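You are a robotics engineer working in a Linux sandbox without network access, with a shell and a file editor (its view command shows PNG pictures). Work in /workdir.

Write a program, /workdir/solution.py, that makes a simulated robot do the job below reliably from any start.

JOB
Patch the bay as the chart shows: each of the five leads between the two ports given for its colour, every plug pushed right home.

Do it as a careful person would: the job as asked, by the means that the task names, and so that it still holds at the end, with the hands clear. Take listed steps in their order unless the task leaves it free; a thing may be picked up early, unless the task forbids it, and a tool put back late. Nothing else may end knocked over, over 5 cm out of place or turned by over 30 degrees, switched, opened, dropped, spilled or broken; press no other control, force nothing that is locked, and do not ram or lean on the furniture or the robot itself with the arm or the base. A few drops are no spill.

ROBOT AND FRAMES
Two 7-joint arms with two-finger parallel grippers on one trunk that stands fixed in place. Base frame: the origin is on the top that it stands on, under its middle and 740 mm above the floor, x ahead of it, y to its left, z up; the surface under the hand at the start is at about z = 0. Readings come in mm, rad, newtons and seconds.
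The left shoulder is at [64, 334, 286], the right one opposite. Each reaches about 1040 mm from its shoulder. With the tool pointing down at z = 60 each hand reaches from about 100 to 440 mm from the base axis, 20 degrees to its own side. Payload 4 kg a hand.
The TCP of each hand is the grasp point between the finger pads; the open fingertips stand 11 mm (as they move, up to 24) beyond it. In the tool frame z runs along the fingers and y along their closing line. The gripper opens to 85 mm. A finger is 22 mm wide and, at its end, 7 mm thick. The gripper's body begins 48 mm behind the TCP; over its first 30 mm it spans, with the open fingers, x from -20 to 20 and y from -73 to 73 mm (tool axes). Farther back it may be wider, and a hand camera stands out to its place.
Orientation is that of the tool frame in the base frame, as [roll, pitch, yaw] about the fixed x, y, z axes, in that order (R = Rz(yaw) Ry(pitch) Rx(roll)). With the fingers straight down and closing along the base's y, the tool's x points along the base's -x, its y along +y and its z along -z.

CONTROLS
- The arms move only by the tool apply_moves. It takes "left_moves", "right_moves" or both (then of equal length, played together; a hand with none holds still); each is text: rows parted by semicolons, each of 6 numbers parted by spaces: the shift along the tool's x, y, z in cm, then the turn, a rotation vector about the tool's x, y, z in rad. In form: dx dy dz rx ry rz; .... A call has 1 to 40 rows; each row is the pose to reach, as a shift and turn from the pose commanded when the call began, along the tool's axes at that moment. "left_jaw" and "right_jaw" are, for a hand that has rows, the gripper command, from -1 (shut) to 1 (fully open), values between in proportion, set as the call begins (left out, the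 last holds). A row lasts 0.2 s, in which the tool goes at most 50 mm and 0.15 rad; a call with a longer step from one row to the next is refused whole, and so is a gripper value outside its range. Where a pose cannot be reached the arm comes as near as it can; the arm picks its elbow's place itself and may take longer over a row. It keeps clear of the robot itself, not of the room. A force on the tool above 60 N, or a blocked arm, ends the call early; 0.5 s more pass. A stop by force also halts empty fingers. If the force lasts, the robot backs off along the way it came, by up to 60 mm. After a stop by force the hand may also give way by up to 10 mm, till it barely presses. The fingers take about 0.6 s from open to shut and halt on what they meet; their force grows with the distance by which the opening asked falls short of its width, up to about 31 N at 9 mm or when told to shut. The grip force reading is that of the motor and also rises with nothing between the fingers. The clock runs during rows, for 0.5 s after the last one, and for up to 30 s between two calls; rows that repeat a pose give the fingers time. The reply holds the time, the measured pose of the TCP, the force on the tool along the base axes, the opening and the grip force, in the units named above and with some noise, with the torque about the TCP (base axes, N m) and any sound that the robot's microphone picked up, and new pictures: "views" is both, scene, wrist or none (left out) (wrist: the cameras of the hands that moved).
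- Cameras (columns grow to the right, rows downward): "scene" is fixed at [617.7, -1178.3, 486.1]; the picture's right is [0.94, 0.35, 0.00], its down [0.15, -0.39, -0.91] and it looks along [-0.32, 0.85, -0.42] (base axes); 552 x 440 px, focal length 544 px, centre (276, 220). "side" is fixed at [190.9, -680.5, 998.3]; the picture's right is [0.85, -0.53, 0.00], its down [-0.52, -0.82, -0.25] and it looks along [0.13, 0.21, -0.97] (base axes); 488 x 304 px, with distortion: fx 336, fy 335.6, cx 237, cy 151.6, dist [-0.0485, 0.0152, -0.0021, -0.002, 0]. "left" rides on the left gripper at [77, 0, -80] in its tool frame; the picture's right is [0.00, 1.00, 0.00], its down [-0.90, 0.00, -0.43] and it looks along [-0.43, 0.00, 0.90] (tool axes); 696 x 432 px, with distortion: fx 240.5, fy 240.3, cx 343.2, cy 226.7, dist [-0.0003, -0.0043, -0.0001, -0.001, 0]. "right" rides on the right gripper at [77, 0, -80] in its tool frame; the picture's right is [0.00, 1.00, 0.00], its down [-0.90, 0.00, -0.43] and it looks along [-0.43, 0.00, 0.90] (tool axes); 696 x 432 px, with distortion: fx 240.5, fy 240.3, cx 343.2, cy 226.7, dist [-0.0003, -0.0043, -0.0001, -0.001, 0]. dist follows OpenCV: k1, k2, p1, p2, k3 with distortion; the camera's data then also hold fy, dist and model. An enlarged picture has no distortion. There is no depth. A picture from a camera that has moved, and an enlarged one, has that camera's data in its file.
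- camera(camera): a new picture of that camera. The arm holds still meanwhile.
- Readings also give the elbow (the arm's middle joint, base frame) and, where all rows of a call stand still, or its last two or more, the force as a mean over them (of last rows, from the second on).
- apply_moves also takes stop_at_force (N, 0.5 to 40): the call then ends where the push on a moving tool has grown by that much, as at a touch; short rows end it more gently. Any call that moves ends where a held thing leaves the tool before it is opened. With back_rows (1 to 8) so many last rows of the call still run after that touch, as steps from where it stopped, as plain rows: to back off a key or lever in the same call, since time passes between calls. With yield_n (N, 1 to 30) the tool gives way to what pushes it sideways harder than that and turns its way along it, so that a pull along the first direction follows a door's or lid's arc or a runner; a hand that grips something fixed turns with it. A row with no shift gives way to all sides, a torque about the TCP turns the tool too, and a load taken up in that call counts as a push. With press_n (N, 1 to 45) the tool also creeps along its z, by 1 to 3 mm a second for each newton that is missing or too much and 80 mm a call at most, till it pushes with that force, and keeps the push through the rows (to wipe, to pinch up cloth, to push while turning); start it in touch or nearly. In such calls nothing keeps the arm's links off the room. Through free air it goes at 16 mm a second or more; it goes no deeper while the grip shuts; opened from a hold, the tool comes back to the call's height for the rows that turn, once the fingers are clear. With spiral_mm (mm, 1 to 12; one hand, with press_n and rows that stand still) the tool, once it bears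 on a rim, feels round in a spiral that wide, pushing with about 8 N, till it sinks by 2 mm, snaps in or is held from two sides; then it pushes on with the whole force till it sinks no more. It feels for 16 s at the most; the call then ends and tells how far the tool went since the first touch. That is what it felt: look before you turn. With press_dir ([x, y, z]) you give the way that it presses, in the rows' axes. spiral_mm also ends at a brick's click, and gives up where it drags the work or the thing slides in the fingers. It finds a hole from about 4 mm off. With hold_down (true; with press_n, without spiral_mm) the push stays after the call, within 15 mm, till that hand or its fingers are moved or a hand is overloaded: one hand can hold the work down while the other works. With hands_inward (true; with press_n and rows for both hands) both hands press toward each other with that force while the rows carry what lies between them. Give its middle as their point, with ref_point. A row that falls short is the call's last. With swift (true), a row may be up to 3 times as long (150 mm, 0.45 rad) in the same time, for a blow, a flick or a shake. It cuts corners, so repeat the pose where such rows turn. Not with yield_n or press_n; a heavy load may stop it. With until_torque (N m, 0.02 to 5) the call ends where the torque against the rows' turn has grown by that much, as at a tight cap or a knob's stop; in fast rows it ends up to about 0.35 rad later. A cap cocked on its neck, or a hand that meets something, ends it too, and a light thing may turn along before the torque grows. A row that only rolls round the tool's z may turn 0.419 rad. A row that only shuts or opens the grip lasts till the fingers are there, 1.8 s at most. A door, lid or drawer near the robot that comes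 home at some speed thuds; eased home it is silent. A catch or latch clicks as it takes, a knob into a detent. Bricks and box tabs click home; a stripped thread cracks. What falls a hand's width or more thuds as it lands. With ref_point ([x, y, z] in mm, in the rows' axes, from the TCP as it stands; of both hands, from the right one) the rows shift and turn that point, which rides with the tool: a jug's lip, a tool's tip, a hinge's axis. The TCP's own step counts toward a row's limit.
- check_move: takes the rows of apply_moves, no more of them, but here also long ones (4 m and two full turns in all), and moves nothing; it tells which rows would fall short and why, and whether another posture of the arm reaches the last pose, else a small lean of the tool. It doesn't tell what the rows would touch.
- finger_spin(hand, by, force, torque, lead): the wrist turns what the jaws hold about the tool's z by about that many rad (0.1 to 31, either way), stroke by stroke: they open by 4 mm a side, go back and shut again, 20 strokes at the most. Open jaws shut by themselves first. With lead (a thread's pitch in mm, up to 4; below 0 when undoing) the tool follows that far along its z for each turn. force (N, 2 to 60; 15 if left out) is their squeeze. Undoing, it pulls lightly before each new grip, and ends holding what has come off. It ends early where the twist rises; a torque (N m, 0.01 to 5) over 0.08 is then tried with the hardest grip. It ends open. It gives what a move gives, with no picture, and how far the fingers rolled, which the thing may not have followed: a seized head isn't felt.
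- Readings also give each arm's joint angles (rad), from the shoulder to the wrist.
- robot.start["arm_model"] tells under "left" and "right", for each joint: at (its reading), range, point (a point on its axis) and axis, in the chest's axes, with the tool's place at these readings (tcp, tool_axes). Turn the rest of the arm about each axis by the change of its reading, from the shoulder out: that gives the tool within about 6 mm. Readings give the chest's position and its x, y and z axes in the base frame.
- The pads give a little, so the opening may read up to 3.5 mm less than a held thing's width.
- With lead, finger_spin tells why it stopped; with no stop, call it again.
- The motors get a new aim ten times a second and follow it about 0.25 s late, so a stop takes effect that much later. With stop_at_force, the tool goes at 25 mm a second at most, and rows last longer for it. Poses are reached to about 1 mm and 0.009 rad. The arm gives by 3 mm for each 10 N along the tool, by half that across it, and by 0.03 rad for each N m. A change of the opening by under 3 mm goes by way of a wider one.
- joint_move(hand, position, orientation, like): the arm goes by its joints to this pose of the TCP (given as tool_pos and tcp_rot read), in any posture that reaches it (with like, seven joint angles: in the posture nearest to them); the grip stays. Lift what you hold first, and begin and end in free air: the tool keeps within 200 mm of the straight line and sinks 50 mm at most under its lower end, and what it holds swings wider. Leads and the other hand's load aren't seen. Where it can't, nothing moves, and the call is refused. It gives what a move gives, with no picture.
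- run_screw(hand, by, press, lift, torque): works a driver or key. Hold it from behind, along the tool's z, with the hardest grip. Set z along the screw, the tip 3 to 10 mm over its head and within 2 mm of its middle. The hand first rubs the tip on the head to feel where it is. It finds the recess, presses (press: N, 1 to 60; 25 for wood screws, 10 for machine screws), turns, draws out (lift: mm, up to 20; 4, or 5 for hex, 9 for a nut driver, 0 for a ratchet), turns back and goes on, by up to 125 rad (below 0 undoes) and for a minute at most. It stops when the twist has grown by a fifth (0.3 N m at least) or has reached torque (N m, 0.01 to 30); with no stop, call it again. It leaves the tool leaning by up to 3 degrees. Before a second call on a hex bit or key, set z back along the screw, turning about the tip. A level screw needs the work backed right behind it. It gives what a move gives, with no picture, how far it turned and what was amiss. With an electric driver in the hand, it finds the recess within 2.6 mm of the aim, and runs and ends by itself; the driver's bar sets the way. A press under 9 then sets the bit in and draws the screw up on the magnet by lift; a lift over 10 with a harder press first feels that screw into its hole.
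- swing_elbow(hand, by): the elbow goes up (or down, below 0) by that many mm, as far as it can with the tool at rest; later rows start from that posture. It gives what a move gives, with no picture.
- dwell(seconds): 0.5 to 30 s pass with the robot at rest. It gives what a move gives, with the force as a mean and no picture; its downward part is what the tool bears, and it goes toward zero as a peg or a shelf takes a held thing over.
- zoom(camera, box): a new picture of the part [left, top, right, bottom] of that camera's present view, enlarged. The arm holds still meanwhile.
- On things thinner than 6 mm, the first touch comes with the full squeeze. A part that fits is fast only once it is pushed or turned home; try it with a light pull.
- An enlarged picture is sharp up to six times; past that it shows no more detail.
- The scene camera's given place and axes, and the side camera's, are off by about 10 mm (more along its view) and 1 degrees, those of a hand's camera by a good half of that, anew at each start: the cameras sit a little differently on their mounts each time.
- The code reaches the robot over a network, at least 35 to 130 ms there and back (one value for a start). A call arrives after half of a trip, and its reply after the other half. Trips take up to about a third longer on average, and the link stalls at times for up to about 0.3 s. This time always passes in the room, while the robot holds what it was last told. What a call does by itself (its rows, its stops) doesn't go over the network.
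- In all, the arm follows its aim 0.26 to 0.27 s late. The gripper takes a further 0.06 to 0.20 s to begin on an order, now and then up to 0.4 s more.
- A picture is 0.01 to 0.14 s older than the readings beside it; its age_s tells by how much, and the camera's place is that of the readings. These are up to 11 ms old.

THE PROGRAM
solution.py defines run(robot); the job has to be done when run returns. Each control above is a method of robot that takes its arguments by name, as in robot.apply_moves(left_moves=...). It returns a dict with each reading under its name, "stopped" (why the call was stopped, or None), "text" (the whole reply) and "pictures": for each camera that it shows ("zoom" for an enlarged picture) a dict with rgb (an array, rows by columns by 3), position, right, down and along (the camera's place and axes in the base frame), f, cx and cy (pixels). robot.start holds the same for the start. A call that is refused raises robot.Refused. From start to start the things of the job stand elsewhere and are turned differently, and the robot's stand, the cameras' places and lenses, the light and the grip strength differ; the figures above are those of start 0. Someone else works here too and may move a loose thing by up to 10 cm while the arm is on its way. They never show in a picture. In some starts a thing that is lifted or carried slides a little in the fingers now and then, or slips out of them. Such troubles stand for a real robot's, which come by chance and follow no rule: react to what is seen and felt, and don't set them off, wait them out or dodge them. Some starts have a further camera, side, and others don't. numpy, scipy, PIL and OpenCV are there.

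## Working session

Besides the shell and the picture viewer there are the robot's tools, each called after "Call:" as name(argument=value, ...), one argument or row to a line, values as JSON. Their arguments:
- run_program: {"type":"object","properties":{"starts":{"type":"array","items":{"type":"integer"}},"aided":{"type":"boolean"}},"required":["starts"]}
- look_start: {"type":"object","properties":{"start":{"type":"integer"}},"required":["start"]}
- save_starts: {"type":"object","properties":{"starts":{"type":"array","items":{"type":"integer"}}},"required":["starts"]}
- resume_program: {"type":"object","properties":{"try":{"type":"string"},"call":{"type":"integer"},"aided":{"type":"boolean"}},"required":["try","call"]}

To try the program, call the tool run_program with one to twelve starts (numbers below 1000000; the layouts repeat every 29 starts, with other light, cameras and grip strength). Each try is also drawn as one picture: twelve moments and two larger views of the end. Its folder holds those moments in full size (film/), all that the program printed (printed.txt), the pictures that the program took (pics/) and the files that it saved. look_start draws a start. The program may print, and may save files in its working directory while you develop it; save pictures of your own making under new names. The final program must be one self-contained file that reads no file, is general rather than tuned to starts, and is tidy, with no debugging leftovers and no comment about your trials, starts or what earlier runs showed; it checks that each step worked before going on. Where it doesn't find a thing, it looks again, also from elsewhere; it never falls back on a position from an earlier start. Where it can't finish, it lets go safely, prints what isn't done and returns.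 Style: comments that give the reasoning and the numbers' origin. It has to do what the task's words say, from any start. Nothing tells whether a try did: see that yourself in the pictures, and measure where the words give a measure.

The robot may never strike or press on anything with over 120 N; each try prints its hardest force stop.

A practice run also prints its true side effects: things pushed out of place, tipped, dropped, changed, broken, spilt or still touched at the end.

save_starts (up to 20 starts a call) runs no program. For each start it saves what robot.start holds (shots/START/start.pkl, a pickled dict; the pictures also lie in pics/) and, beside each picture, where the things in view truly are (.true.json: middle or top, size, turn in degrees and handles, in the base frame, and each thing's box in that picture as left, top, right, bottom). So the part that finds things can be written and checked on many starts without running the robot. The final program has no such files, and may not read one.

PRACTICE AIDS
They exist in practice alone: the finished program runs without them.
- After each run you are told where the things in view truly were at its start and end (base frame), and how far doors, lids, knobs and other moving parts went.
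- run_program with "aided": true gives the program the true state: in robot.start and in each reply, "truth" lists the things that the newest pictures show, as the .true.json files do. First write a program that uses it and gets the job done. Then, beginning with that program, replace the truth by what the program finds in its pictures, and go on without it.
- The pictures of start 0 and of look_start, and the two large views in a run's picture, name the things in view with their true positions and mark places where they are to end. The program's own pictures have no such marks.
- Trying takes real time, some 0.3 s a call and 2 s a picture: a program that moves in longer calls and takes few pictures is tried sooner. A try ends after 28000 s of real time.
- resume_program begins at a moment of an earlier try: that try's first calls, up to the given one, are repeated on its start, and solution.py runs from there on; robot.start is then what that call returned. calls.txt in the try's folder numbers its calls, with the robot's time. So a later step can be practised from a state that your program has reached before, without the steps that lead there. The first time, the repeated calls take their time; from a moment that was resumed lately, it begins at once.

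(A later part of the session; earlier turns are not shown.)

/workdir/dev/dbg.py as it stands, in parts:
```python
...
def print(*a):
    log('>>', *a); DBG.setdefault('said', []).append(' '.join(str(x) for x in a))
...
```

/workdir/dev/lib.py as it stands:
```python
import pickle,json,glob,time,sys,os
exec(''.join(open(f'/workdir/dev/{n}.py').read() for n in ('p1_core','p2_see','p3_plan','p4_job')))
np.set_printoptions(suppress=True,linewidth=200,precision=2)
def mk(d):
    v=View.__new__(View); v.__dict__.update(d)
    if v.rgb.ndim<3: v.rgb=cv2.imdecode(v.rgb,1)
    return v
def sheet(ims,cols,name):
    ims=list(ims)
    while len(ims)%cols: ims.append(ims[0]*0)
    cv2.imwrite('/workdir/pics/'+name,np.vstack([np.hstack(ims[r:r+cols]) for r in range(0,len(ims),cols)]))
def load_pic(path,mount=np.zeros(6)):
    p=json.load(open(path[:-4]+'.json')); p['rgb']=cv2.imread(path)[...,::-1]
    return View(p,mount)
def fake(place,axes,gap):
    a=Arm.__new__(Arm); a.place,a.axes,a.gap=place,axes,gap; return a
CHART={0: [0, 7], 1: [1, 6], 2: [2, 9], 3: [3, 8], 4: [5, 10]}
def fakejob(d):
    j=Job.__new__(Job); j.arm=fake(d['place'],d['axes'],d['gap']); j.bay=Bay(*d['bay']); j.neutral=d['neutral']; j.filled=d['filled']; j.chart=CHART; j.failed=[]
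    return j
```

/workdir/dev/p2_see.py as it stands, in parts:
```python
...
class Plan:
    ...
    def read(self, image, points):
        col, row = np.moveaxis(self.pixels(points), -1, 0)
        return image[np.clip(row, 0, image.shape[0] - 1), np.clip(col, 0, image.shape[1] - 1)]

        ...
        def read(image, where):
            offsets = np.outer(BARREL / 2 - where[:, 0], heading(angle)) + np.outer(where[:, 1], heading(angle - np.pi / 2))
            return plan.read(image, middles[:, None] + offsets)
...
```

View /workdir/runs/019_start148/film.png

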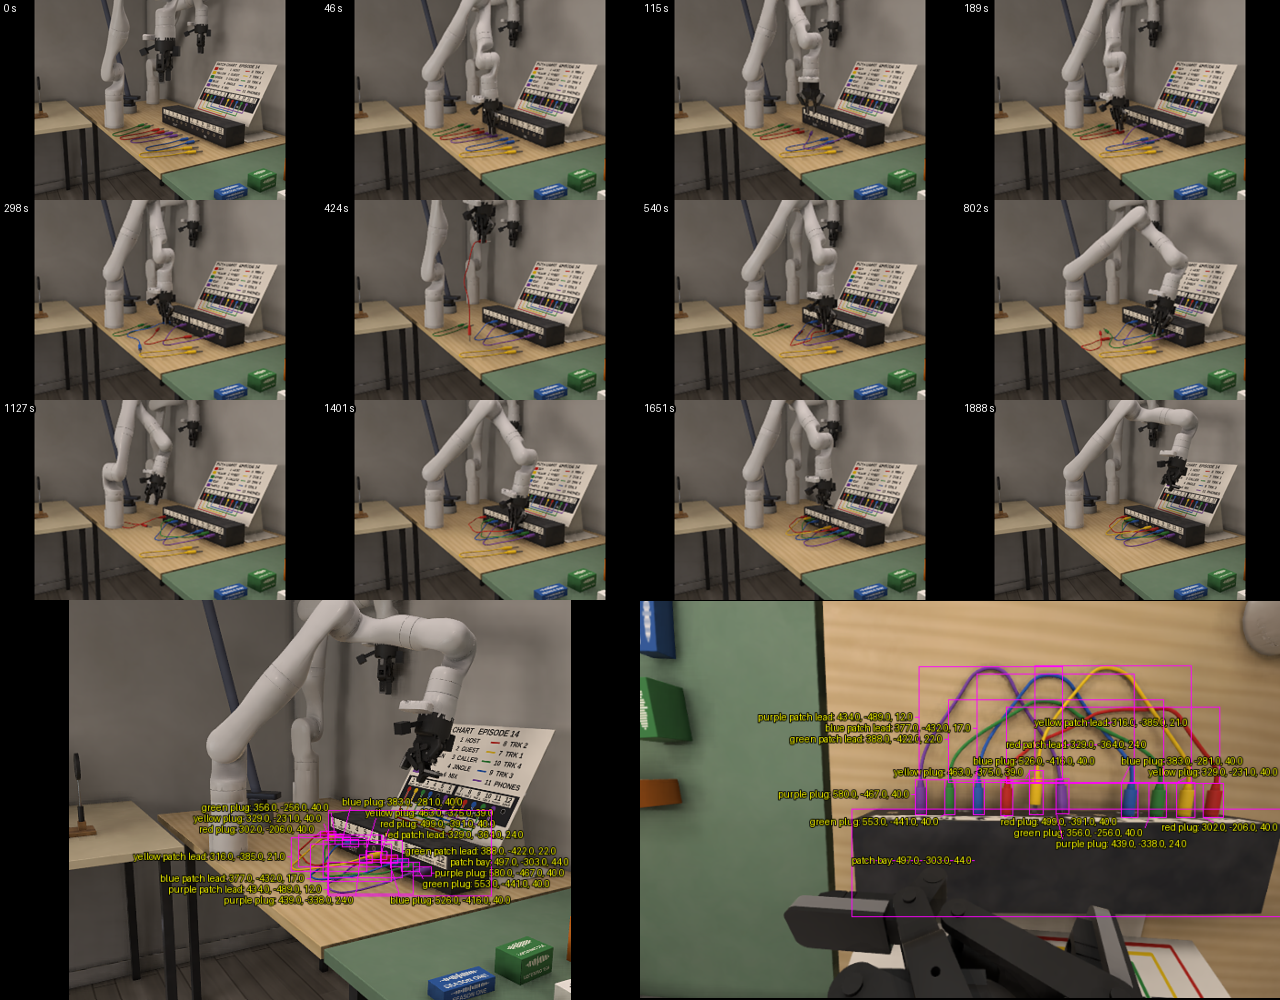

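```bash
cd /workdir; ls runs/019_start148/film runs/019_start148/pics | head -30; ls runs/019_start148/pics | wc -l; python - <<'EOF'
exec(open('/workdir/dev/lib.py').read())
ims=[]
for n in ('d088_held','d089_held'):
    d=pickle.load(open(f'/workdir/runs/019_start148/{n}.pkl','rb')); v=mk(d['view']); ims.append(v.rgb[...,::-1]); print(d['call'],v.rgb.shape)
sheet(ims,2,'a.png')
EOF
grep -n '^4[3-6][0-9] ' runs/019_start148/calls.txt | tr '\n' ';'
```

```text
runs/019_start148/film:
00_0s.png
01_46s.png
02_115s.png
03_189s.png
04_298s.png
05_424s.png
06_540s.png
07_802s.png
08_1127s.png
09_1401s.png
10_1651s.png
11_1888s.png

runs/019_start148/pics:
000_left.json
000_left.png
000_right.json
000_right.png
000_scene.json
000_scene.png
000_side.json
000_side.png
002_right.json
002_right.png
003_right.json
003_right.png
005_zoom.json
005_zoom.png
006_right.json
358
429 (434, 696, 3)
431 (434, 696, 3)
430:430 1538.3 s apply_moves;431:431 1538.4 s zoom;432:432 1539.6 s apply_moves;433:433 1546.6 s apply_moves;434:434 1548.2 s apply_moves;435:435 1549.2 s apply_moves;436:436 1568.0 s apply_moves;437:437 1574.7 s apply_moves;438:438 1576.0 s apply_moves;439:439 1578.9 s apply_moves;440:440 1580.1 s apply_moves;441:441 1582.0 s apply_moves;442:442 1582.1 s zoom;443:443 1584.1 s apply_moves;444:444 1586.8 s apply_moves;445:445 1588.1 s apply_moves;446:446 1594.4 s apply_moves;447:447 1600.6 s apply_moves;448:448 1604.0 s apply_moves;449:449 1605.6 s apply_moves;450:450 1605.7 s zoom;451:451 1607.8 s apply_moves;452:452 1610.5 s apply_moves;453:453 1611.8 s apply_moves;454:454 1618.0 s apply_moves;455:455 1624.2 s apply_moves;456:456 1627.6 s apply_moves;457:457 1629.2 s apply_moves;458:458 1629.3 s zoom;459:459 1631.4 s apply_moves;460:460 1634.0 s apply_moves;461:461 1635.4 s apply_moves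;462:462 1641.6 s apply_moves;463:463 1647.8 s apply_moves;464:464 1651.2 s apply_moves;465:465 1652.8 s apply_moves;466:466 1652.9 s zoom;467:467 1655.0 s apply_moves;468:468 1657.6 s apply_moves;469:469 1659.0 s apply_moves;
```

View /workdir/pics/a.png

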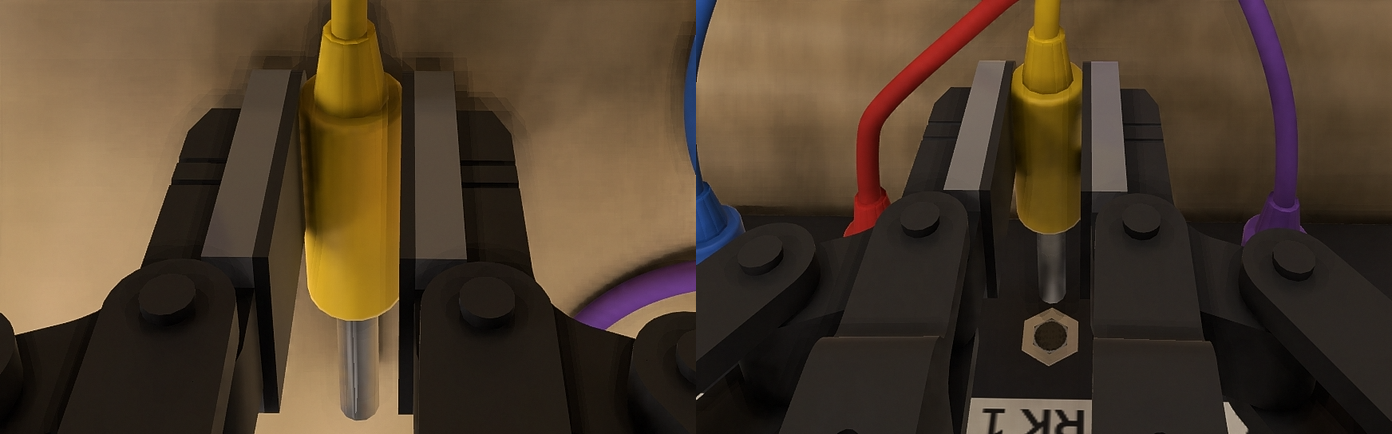

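```bash
cd /workdir; cat > solution.py <<'EOF'
import numpy as np, re
def run(robot):
    f=open('log.txt','w')
    def mv(gap,rows='0 0 0 0 0 0;0 0 0 0 0 0;0 0 0 0 0 0;0 0 0 0 0 0',**k):
        r=robot.apply_moves(right_moves=rows,right_jaw=gap/42.5-1,**k)
        h=re.search(r'heard:.*',r['text'])
        print(r['clock'],gap,r['right_finger_gap'],r['right_grip_force'],r['right_wrist_force'],r['right_tool_pos'],r['stopped'],h and h.group(0),file=f); f.flush()
        return r
    for n in range(60):
        r=mv(0,views='wrist' if n==0 else 'none')
        if r['stopped'] or r['right_finger_gap']<10:
            print('spike at',n); return
        mv(19.1)
    for g in (0,13,0,12,0,10,0,14,0): mv(g)
    print('no spike')
EOF
```

```text
(no output)
```

Call:
resume_program(
  try="019_start148",
  call=434,
)

```text
start 148: the program ran to its end; ended at 1549 s after 1 calls; force stops 1, the hardest at 130 N; side effects: none; picture: runs/020_start148/film.png
truly, at the start (base frame, mm): red patch lead middle [231.0, -455.0, 3.0]; red plug middle [300.0, -346.0, 7.0], turned -43.0 degrees; red plug middle [333.0, -377.0, 7.0], turned -43.0 degrees; yellow patch lead middle [400.0, -641.0, 3.0]; yellow plug middle [500.0, -559.0, 7.0], turned -61.0 degrees; yellow plug middle [522.0, -600.0, 7.0], turned -61.0 degrees; green patch lead middle [161.0, -408.0, 3.0]; green plug middle [196.0, -284.0, 7.0], turned -26.0 degrees; green plug middle [237.0, -304.0, 7.0], turned -26.0 degrees; blue patch lead middle [391.0, -557.0, 3.0]; blue plug middle [463.0, -450.0, 7.0], turned -44.0 degrees; blue plug middle [496.0, -483.0, 7.0], turned -44.0 degrees; purple patch lead middle [298.0, -486.0, 3.0]; purple plug middle [376.0, -384.0, 7.0], turned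 -48.0 degrees; purple plug middle [407.0, -418.0, 7.0], turned -48.0 degrees; patch chart middle [650.0, -194.0, 166.0], turned -47.0 degrees
truly, at the end (base frame, mm): red patch lead middle [329.0, -364.0, 24.0]; red plug middle [302.0, -206.0, 40.0], turned -43.0 degrees; red plug middle [499.0, -391.0, 40.0], turned -42.0 degrees; yellow patch lead middle [316.0, -385.0, 21.0]; yellow plug middle [329.0, -231.0, 40.0], turned -43.0 degrees; yellow plug middle [463.0, -375.0, 39.0], turned -44.0 degrees; green patch lead middle [388.0, -422.0, 23.0]; green plug middle [356.0, -256.0, 40.0], turned -42.0 degrees; green plug middle [553.0, -442.0, 40.0], turned -43.0 degrees; blue patch lead middle [377.0, -432.0, 17.0]; blue plug middle [383.0, -281.0, 40.0], turned -43.0 degrees; blue plug middle [526.0, -416.0, 40.0], turned -43.0 degrees; purple patch lead middle [433.0, -479.0, 22.0]; purple plug middle [440.0, -338.0, 24.0], turned -12.0 degrees; purple plug middle [580.0, -467.0, 40.0], turned -43.0 degrees; patch bay middle [497.0, -303.0, 44.0], turned -43.0 degrees
spike at 0
```

```bash
cd /workdir; cat runs/020_start148/log.txt; sed -i 's/^    for n in range(60):/    robot.dwell(seconds=0.5)\n    for n in range(60):/' solution.py; ls runs/020_start148/pics
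```

```text
1549.2 0 0.0 0.1 [1.3, -0.8, 0.2] [450.8, -392.4, 62.6] stopped in row 1 (right hand): the force on the tool passed its limit at 130 N (the readings are from after the stop); the commanded pose is now the measured one heard: pop
487_right.json
487_right.png
```

Call:
resume_program(
  try="019_start148",
  call=434,
)

```text
start 148: the program ran to its end; ended at 1772 s after 130 calls; force stops 0; side effects: patch yellow b is still touched; picture: runs/021_start148/film.png
truly, at the start (base frame, mm): red patch lead middle [231.0, -455.0, 3.0]; red plug middle [300.0, -346.0, 7.0], turned -43.0 degrees; red plug middle [333.0, -377.0, 7.0], turned -43.0 degrees; yellow patch lead middle [400.0, -641.0, 3.0]; yellow plug middle [500.0, -559.0, 7.0], turned -61.0 degrees; yellow plug middle [522.0, -600.0, 7.0], turned -61.0 degrees; green patch lead middle [161.0, -408.0, 3.0]; green plug middle [196.0, -284.0, 7.0], turned -26.0 degrees; green plug middle [237.0, -304.0, 7.0], turned -26.0 degrees; blue patch lead middle [391.0, -557.0, 3.0]; blue plug middle [463.0, -450.0, 7.0], turned -44.0 degrees; blue plug middle [496.0, -483.0, 7.0], turned -44.0 degrees; purple patch lead middle [298.0, -486.0, 3.0]; purple plug middle [376.0, -384.0, 7.0], turned -48.0 degrees; purple plug middle [407.0, -418.0, 7.0], turned -48.0 degrees; patch chart middle [650.0, -194.0, 166.0], turned -47.0 degrees
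truly, at the end (base frame, mm): red patch lead middle [328.0, -371.0, 24.0]; red plug middle [298.0, -212.0, 40.0], turned -43.0 degrees; red plug middle [498.0, -394.0, 40.0], turned -42.0 degrees; yellow patch lead middle [314.0, -390.0, 21.0]; yellow plug middle [325.0, -236.0, 40.0], turned -42.0 degrees; yellow plug middle [462.0, -379.0, 40.0], turned -42.0 degrees; green patch lead middle [387.0, -427.0, 23.0]; green plug middle [353.0, -261.0, 40.0], turned -42.0 degrees; green plug middle [553.0, -444.0, 40.0], turned -43.0 degrees; blue patch lead middle [376.0, -437.0, 18.0]; blue plug middle [380.0, -286.0, 40.0], turned -42.0 degrees; blue plug middle [525.0, -419.0, 40.0], turned -43.0 degrees; purple patch lead middle [430.0, -487.0, 20.0]; purple plug middle [435.0, -336.0, 40.0], turned -42.0 degrees; purple plug middle [580.0, -469.0, 40.0], turned -43.0 degrees; patch bay middle [495.0, -307.0, 44.0], turned -42.0 degrees
no spike
```

```bash
cd /workdir; head -6 runs/021_start148/log.txt; tail -12 runs/021_start148/log.txt
```

```text
1551.0 0 14.4 34.7 [0.6, 0.2, -0.3] [450.8, -391.3, 60.2] None None
1552.6 19.1 18.8 0.1 [1.0, 0.6, -0.4] [450.9, -391.3, 60.2] None None
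1554.2 0 14.5 34.7 [-0.7, -0.7, 0.3] [450.8, -391.3, 60.2] None None
1555.8 19.1 18.8 0.1 [-0.9, 0.5, 0.6] [450.8, -391.3, 60.2] None None
1557.5 0 14.7 35.2 [-0.3, 0.1, 0.6] [450.8, -391.3, 60.2] None None
1559.1 19.1 18.8 0.1 [0.7, -0.2, -0.5] [450.8, -391.4, 60.2] None None
1753.9 19.1 18.8 0.1 [-0.7, 0.5, 0.4] [450.7, -391.5, 60.5] None None
1755.8 0 14.5 34.7 [-0.3, -0.3, 0.2] [450.7, -391.5, 60.5] None None
1757.6 19.1 18.9 0.1 [-0.6, -1.2, 0.4] [450.7, -391.6, 60.5] None None
1759.2 0 14.3 35.1 [0.3, 0.4, 0.0] [450.6, -391.6, 60.5] None None
1761.4 13 14.3 3.4 [0.2, 0.2, 0.6] [450.6, -391.5, 60.5] None None
1763.0 0 14.3 34.7 [-0.6, 0.1, -0.4] [450.5, -391.4, 60.5] None None
1764.4 12 14.3 6.0 [0.0, 0.4, -0.9] [450.5, -391.4, 60.5] None None
1766.2 0 14.3 34.8 [0.3, -0.1, 1.0] [450.5, -391.4, 60.5] None None
1767.7 10 14.3 15.0 [-0.2, -0.4, 0.5] [450.5, -391.4, 60.5] None None
1769.3 0 14.1 34.8 [-0.4, 0.1, 0.1] [450.5, -391.4, 60.5] None None
1770.7 14 14.6 0.0 [0.6, 0.2, -1.0] [450.5, -391.4, 60.5] None None
1772.4 0 14.6 35.1 [0.3, -0.4, -0.7] [450.5, -391.4, 60.5] None None
```

```bash
cd /workdir; for s in 150 156 152; do echo == $s; grep -v '^   ' runs/019_start$s/log.txt | grep  'CHOOSE\|GRIP\|>>\|LIFT\|SLIP\|^MAP.*survey' | grep -v 'chart:' | sed 's/ pitch [-0-9.]*//g; s/  *7\. \]/]/g; s/^\(MAP [0-9]*\) .*/\1/; s/ tilt.* gap/ gap/;s/\.0,/,/g' | tr '\n' '|' | sed 's/|MAP/\nMAP/g' | cut -c1-330 | head -$([ $s = 152 ] && echo 24 || echo 17) | tail -$([ $s = 152 ] && echo 24 || echo 8); done
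```

```text
== 150
MAP 35|>> the plug is not in port 4
MAP 36|CHOOSE blue ['blue [-96.4 -29.2] hd 8 sc 1.43', 'blue [ 142.8 -204.6] hd -82 sc 1.50'] 0|GRIP [-92.3 -55.    7.2] hd 10 gap 22.0 cost 1.1 draw [[-92, -56, 32.0]]|LIFT|>> blue plug put into port 4
MAP 40|CHOOSE blue ['blue [ 148.  -215.4] hd -88 sc 1.45'] 0|GRIP [ 123.1 -215.9    6.7] hd -79 gap 27.91079103328589 cost 1.1 draw [[122, -216, 32.0]]|>> blue plug put into port 9
MAP 44|CHOOSE green ['green [-331.4   15.8] hd 8 sc 1.50', 'green [-285.4   18.8] hd 8 sc 1.16'] 0|GRIP none|GRIP [-327.4   -8.5    6.7] hd 6 gap 22.0 cost 1.3 draw [[-327, -8, 31.0]]|LIFT|SLIP at [ 120.  -170.   449.1] gap 0.0|>> TEST slip z449
MAP 48
MAP 49
MAP 50
MAP 51|CHOOSE green [] 1|>> no green plug was found
== 156
MAP 35|CHOOSE yellow ['yellow [-52.2 -74.8] hd -49 sc 1.47', 'yellow [  53.9 -221.4] hd -85 sc 1.48'] 1|GRIP [-60.7 -85.4   7.9] hd -48 gap 22.0 cost 2.0 draw [[-62, -86, 32.0]]|LIFT|>> yellow plug put into port 2
MAP 39|CHOOSE yellow ['yellow [  52.  -225.2] hd -91 sc 1.49'] 0|GRIP [  29.  -226.1    6.7] hd -81 gap 26.561669379976465 cost 1.1 draw [[28, -226, 32.0]]|>> yellow plug put into port 7
MAP 43|CHOOSE green ['green [-269.4  -99.9] hd 65 sc 1.48', 'green [-260.5  -72.5] hd 47 sc 1.50'] 1|GRIP none|GRIP none|GRIP [-225.8 -120.] hd 64 gap 22.0 cost 14.0 draw [[-202, -125, 93.0], [11, -233, 103.0], [24, -238, 40.0]]|>> moving a green plug into the open|>> the fingers came down on something
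MAP 47|CHOOSE green ['green [-270.4  -99.9] hd 65 sc 1.49', 'green [-257.2  -71.2] hd 41 sc 1.50'] 2|GRIP none|GRIP none|GRIP none|>> there is no room for the fingers on that part of the green lead
MAP 51|CHOOSE green ['green [-270.4  -98.9] hd 65 sc 1.47', 'green [-257.2  -71.2] hd 41 sc 1.50'] 3|GRIP none|GRIP none|GRIP none|>> there is no room for the fingers on that part of the green lead
MAP 55|CHOOSE green ['green [-269.4  -99.9] hd 65 sc 1.50', 'green [-257.2  -71.2] hd 41 sc 1.50'] 4|GRIP none|GRIP none|GRIP none|>> there is no room for the fingers on that part of the green lead
MAP 59|CHOOSE green ['green [-269.4  -99.9] hd 65 sc 1.50', 'green [-256.2  -72.2] hd 41 sc 1.50'] 5|GRIP none|GRIP none|>> there is no way to get hold of a green plug
MAP 62|CHOOSE green ['green [-273.4  -98.9] hd 65 sc 1.44', 'green [-258.2  -70.2] hd 41 sc 1.44'] 6|GRIP none|GRIP none|>> there is no way to get hold of a green plug
== 152
MAP 1|CHOOSE blue ['blue [ 85.6 -69.2] hd -9 sc 1.50', 'blue [130.6 -76.2] hd -9 sc 1.50'] 0|GRIP [ 82.2 -93.4   6.7] hd -9 gap 22.0 cost 1.1 draw [[82, -95, 32.0]]|>> blue plug put into port 4
MAP 5|CHOOSE blue ['blue [135.1 -76.2] hd -51 sc 1.46'] 0|GRIP [115.8 -92.4   6.6] hd -53 gap 22.0 cost 1.1 draw [[115, -93, 32.0]]|>> blue plug put into port 9
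MAP 9|CHOOSE purple ['purple [ -6.2 -57.] hd -3 sc 1.50', 'purple [ 37.8 -55.] hd -3 sc 1.50'] 0|GRIP [ 36.8 -79.6   6.8] hd -4 gap 22.0 cost 1.1 draw [[37, -81, 32.0]]|>> purple plug put into port 11
MAP 13|CHOOSE purple ['purple [-24.4 -28.2] hd -9 sc 1.50'] 0|GRIP [-28.2 -52.9   6.9] hd -11 gap 22.0 cost 1.1 draw [[-28, -54, 32.0]]|>> purple plug put into port 6
MAP 17|CHOOSE green ['green [-217.7  -64.2] hd 9 sc 1.50', 'green [-171.7  -57.2] hd 9 sc 1.50'] 0|GRIP [-167.7  -80.8    6.5] hd 8 gap 22.0 cost 1.6 draw [[-168, -79, 32.0]]|LIFT|>> green plug put into port 10
MAP 21|CHOOSE green ['green [ -84.8 -254.7] hd 99 sc 1.50'] 0|GRIP [ -60.1 -250.5    6.7] hd 98 gap 22.0 cost 1.1 draw [[-59, -250, 32.0]]|>> green plug put into port 3
MAP 25
MAP 26
MAP 27
MAP 28|CHOOSE red ['red [-107.1 -139.1] hd 45 sc 1.50'] 0|GRIP [ -87.2 -159.3    6.6] hd 47 gap 22.0 cost 1.6 draw [[-84, -162, 33.0]]|LIFT|>> the lead could not be taken all the way
MAP 31|CHOOSE red ['red [-108.8 -141.9] hd 27 sc 1.50', 'red [   4.5 -114.6] hd 15 sc 1.30'] 1|GRIP [ -97.7 -161.8    7.6] hd 26 gap 22.0 cost 2.1 draw [[-94, -164, 35.0]]|LIFT|>> the lead could not be taken all the way
MAP 34|CHOOSE red ['red [-117.2 -154.4] hd 63 sc 1.50', 'red [   6.9 -170.9] hd -45 sc 1.03'] 2|GRIP [ -93.2 -166.8    6.6] hd 63 gap 22.0 cost 1.6 draw [[-90, -169, 33.0]]|LIFT|>> the lead could not be taken all the way
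MAP 37|CHOOSE red ['red [-116.4 -172.5] hd 105 sc 1.46', 'red [ -46.5 -199.6] hd 15 sc 1.48'] 3|GRIP [ -86.6 -166.3    6.7] hd 102 gap 22.0 cost 1.9 draw [[-83, -165, 33.0]]|LIFT|>> the lead could not be taken all the way
MAP 40|CHOOSE red ['red [-105.1 -182.8] hd 129 sc 1.50', 'red [ -19.2 -159.4] hd 63 sc 1.37'] 4|GRIP [ -82.3 -163.4    7.4] hd 131 gap 22.0 cost 1.5 draw [[-81, -162, 32.0]]|LIFT|>> the lead could not be taken all the way
MAP 43|CHOOSE red ['red [ -99.6 -188.3] hd 141 sc 1.50', 'red [ -14. -140.    7.] hd 93 sc 1.45'] 5|GRIP none|GRIP none|GRIP [ -89.6 -175.8] hd 145 gap 22.0 cost 1.1 draw [[-80, -161, 81.0], [9, -234, 85.0], [14, -233, 30.0]]|>> moving a red plug into the open
MAP 47|CHOOSE red ['red [ -21.5 -135.7] hd 75 sc 1.35', 'red [  -0.9 -245.1] hd 135 sc 1.45'] 6|GRIP none|GRIP none|GRIP [  10.7 -234.1] hd 138 gap 22.0 cost 1.5 draw [[21, -223, 80.0], [7, -246, 84.0], [11, -245, 29.0]]|>> moving a red plug into the open
MAP 51|CHOOSE red ['red [   0.7 -244.5] hd 165 sc 1.46', 'red [ -19.9 -133.] hd 69 sc 1.38'] 7|GRIP none|GRIP none|GRIP [   4.7 -229.] hd 164 gap 22.0 cost 2.6 draw [[9, -214, 80.0], [19, -246, 84.0], [23, -245, 29.0]]|>> moving a red plug into the open
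MAP 55|CHOOSE red ['red [ -16.2 -134.4] hd 63 sc 1.25', 'red [   6.9 -255.8] hd 129 sc 1.50'] 8|GRIP none|GRIP none|GRIP [  19.2 -245.6] hd 133 gap 22.0 cost 2.4 draw [[30, -235, 80.0], [19, -258, 84.0], [23, -257, 29.0]]|>> moving a red plug into the open
MAP 59|CHOOSE red ['red [ -15.2 -134.4] hd 63 sc 1.25', 'red [  13.8 -263.3] hd 147 sc 1.49'] 9|GRIP none|GRIP none|GRIP [  22.5 -249.8] hd 152 gap 22.0 cost 1.5 draw [[30, -236, 80.0], [31, -258, 84.0], [35, -257, 29.0]]|>> moving a red plug into the open
MAP 63|CHOOSE yellow ['yellow [ 194.8 -131.] hd -3 sc 1.48', 'yellow [ 240.8 -133.] hd -3 sc 1.50'] 0|GRIP [ 194.7 -155.6    6.9] hd -1 gap 22.0 cost 1.1 draw [[195, -157, 32.0]]|LIFT|>> yellow plug put into port 2
MAP 67|CHOOSE yellow ['yellow [ 122.4 -196.5] hd -75 sc 1.39'] 0|GRIP [  98.7 -204.9    7.3] hd -74 gap 25.05125912185009 cost 1.1 draw [[97, -205, 32.0]]|>> yellow plug put into port 7
MAP 71|CHOOSE red ['red [ -20.9 -134.] hd 69 sc 1.18', 'red [  22.4 -259.2] hd 153 sc 1.50'] 10|GRIP none|GRIP none|GRIP [  29.1 -244.7] hd 152 gap 22.0 cost 0.6 draw [[36, -231, 80.0], [31, -258, 84.0], [35, -257, 29.0]]|>> moving a red plug into the open
MAP 75|CHOOSE red ['red [ -17.2 -132.4] hd 63 sc 1.16', 'red [  20.8 -258.3] hd 147 sc 1.50'] 11|GRIP none|GRIP none|GRIP [  29.5 -244.8] hd 152 gap 22.0 cost 1.5 draw [[37, -231, 80.0], [31, -258, 84.0], [35, -257, 29.0]]|>> moving a red plug into the open
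MAP 79|CHOOSE red ['red [ -16.9 -136.] hd 69 sc 0.94', 'red [  27.1 -267.1] hd 135 sc 1.50'] 12|GRIP none|GRIP none|GRIP [  38.7 -256.1] hd 139 gap 22.0 cost 0.5 draw [[47, -247, 80.0], [43, -258, 84.0], [47, -257, 29.0]]|>> moving a red plug into the open
```

```bash
cd /workdir; ls; ls dev; wc -l dev/p*.py dev/dbg.py; cat dev/build.sh
```

```text
__pycache__
dev
pics
runs
shots
solution.py
start0
build.sh
dbg.py
ed.py
exp1.py
exp2.py
exp3.py
exp4.py
exp5.py
exp6.py
exp7.py
exp8.py
layouts.py
lib.py
old
p1_core.py
p2_see.py
p3_plan.py
p4_job.py
res.py
sh.py
show1.py
t1.py
t10.py
t11.py
t12.py
t13.py
t14.py
t15.py
t16.py
t17.py
t18.py
t19.py
t2.py
t20.py
t21.py
t22.py
t23.py
t24.py
t3.py
t4.py
t5.py
t6.py
t7.py
t8.py
t9.py
tools_sheet.py
  462 dev/p1_core.py
  320 dev/p2_see.py
  241 dev/p3_plan.py
  511 dev/p4_job.py
  114 dev/dbg.py
 1648 total
#!/bin/bash
cd /workdir
cat dev/p1_core.py dev/p2_see.py dev/p3_plan.py dev/p4_job.py $([ "$1" = final ] || echo dev/dbg.py) > solution.py
python -m py_compile solution.py && wc -l solution.py
```

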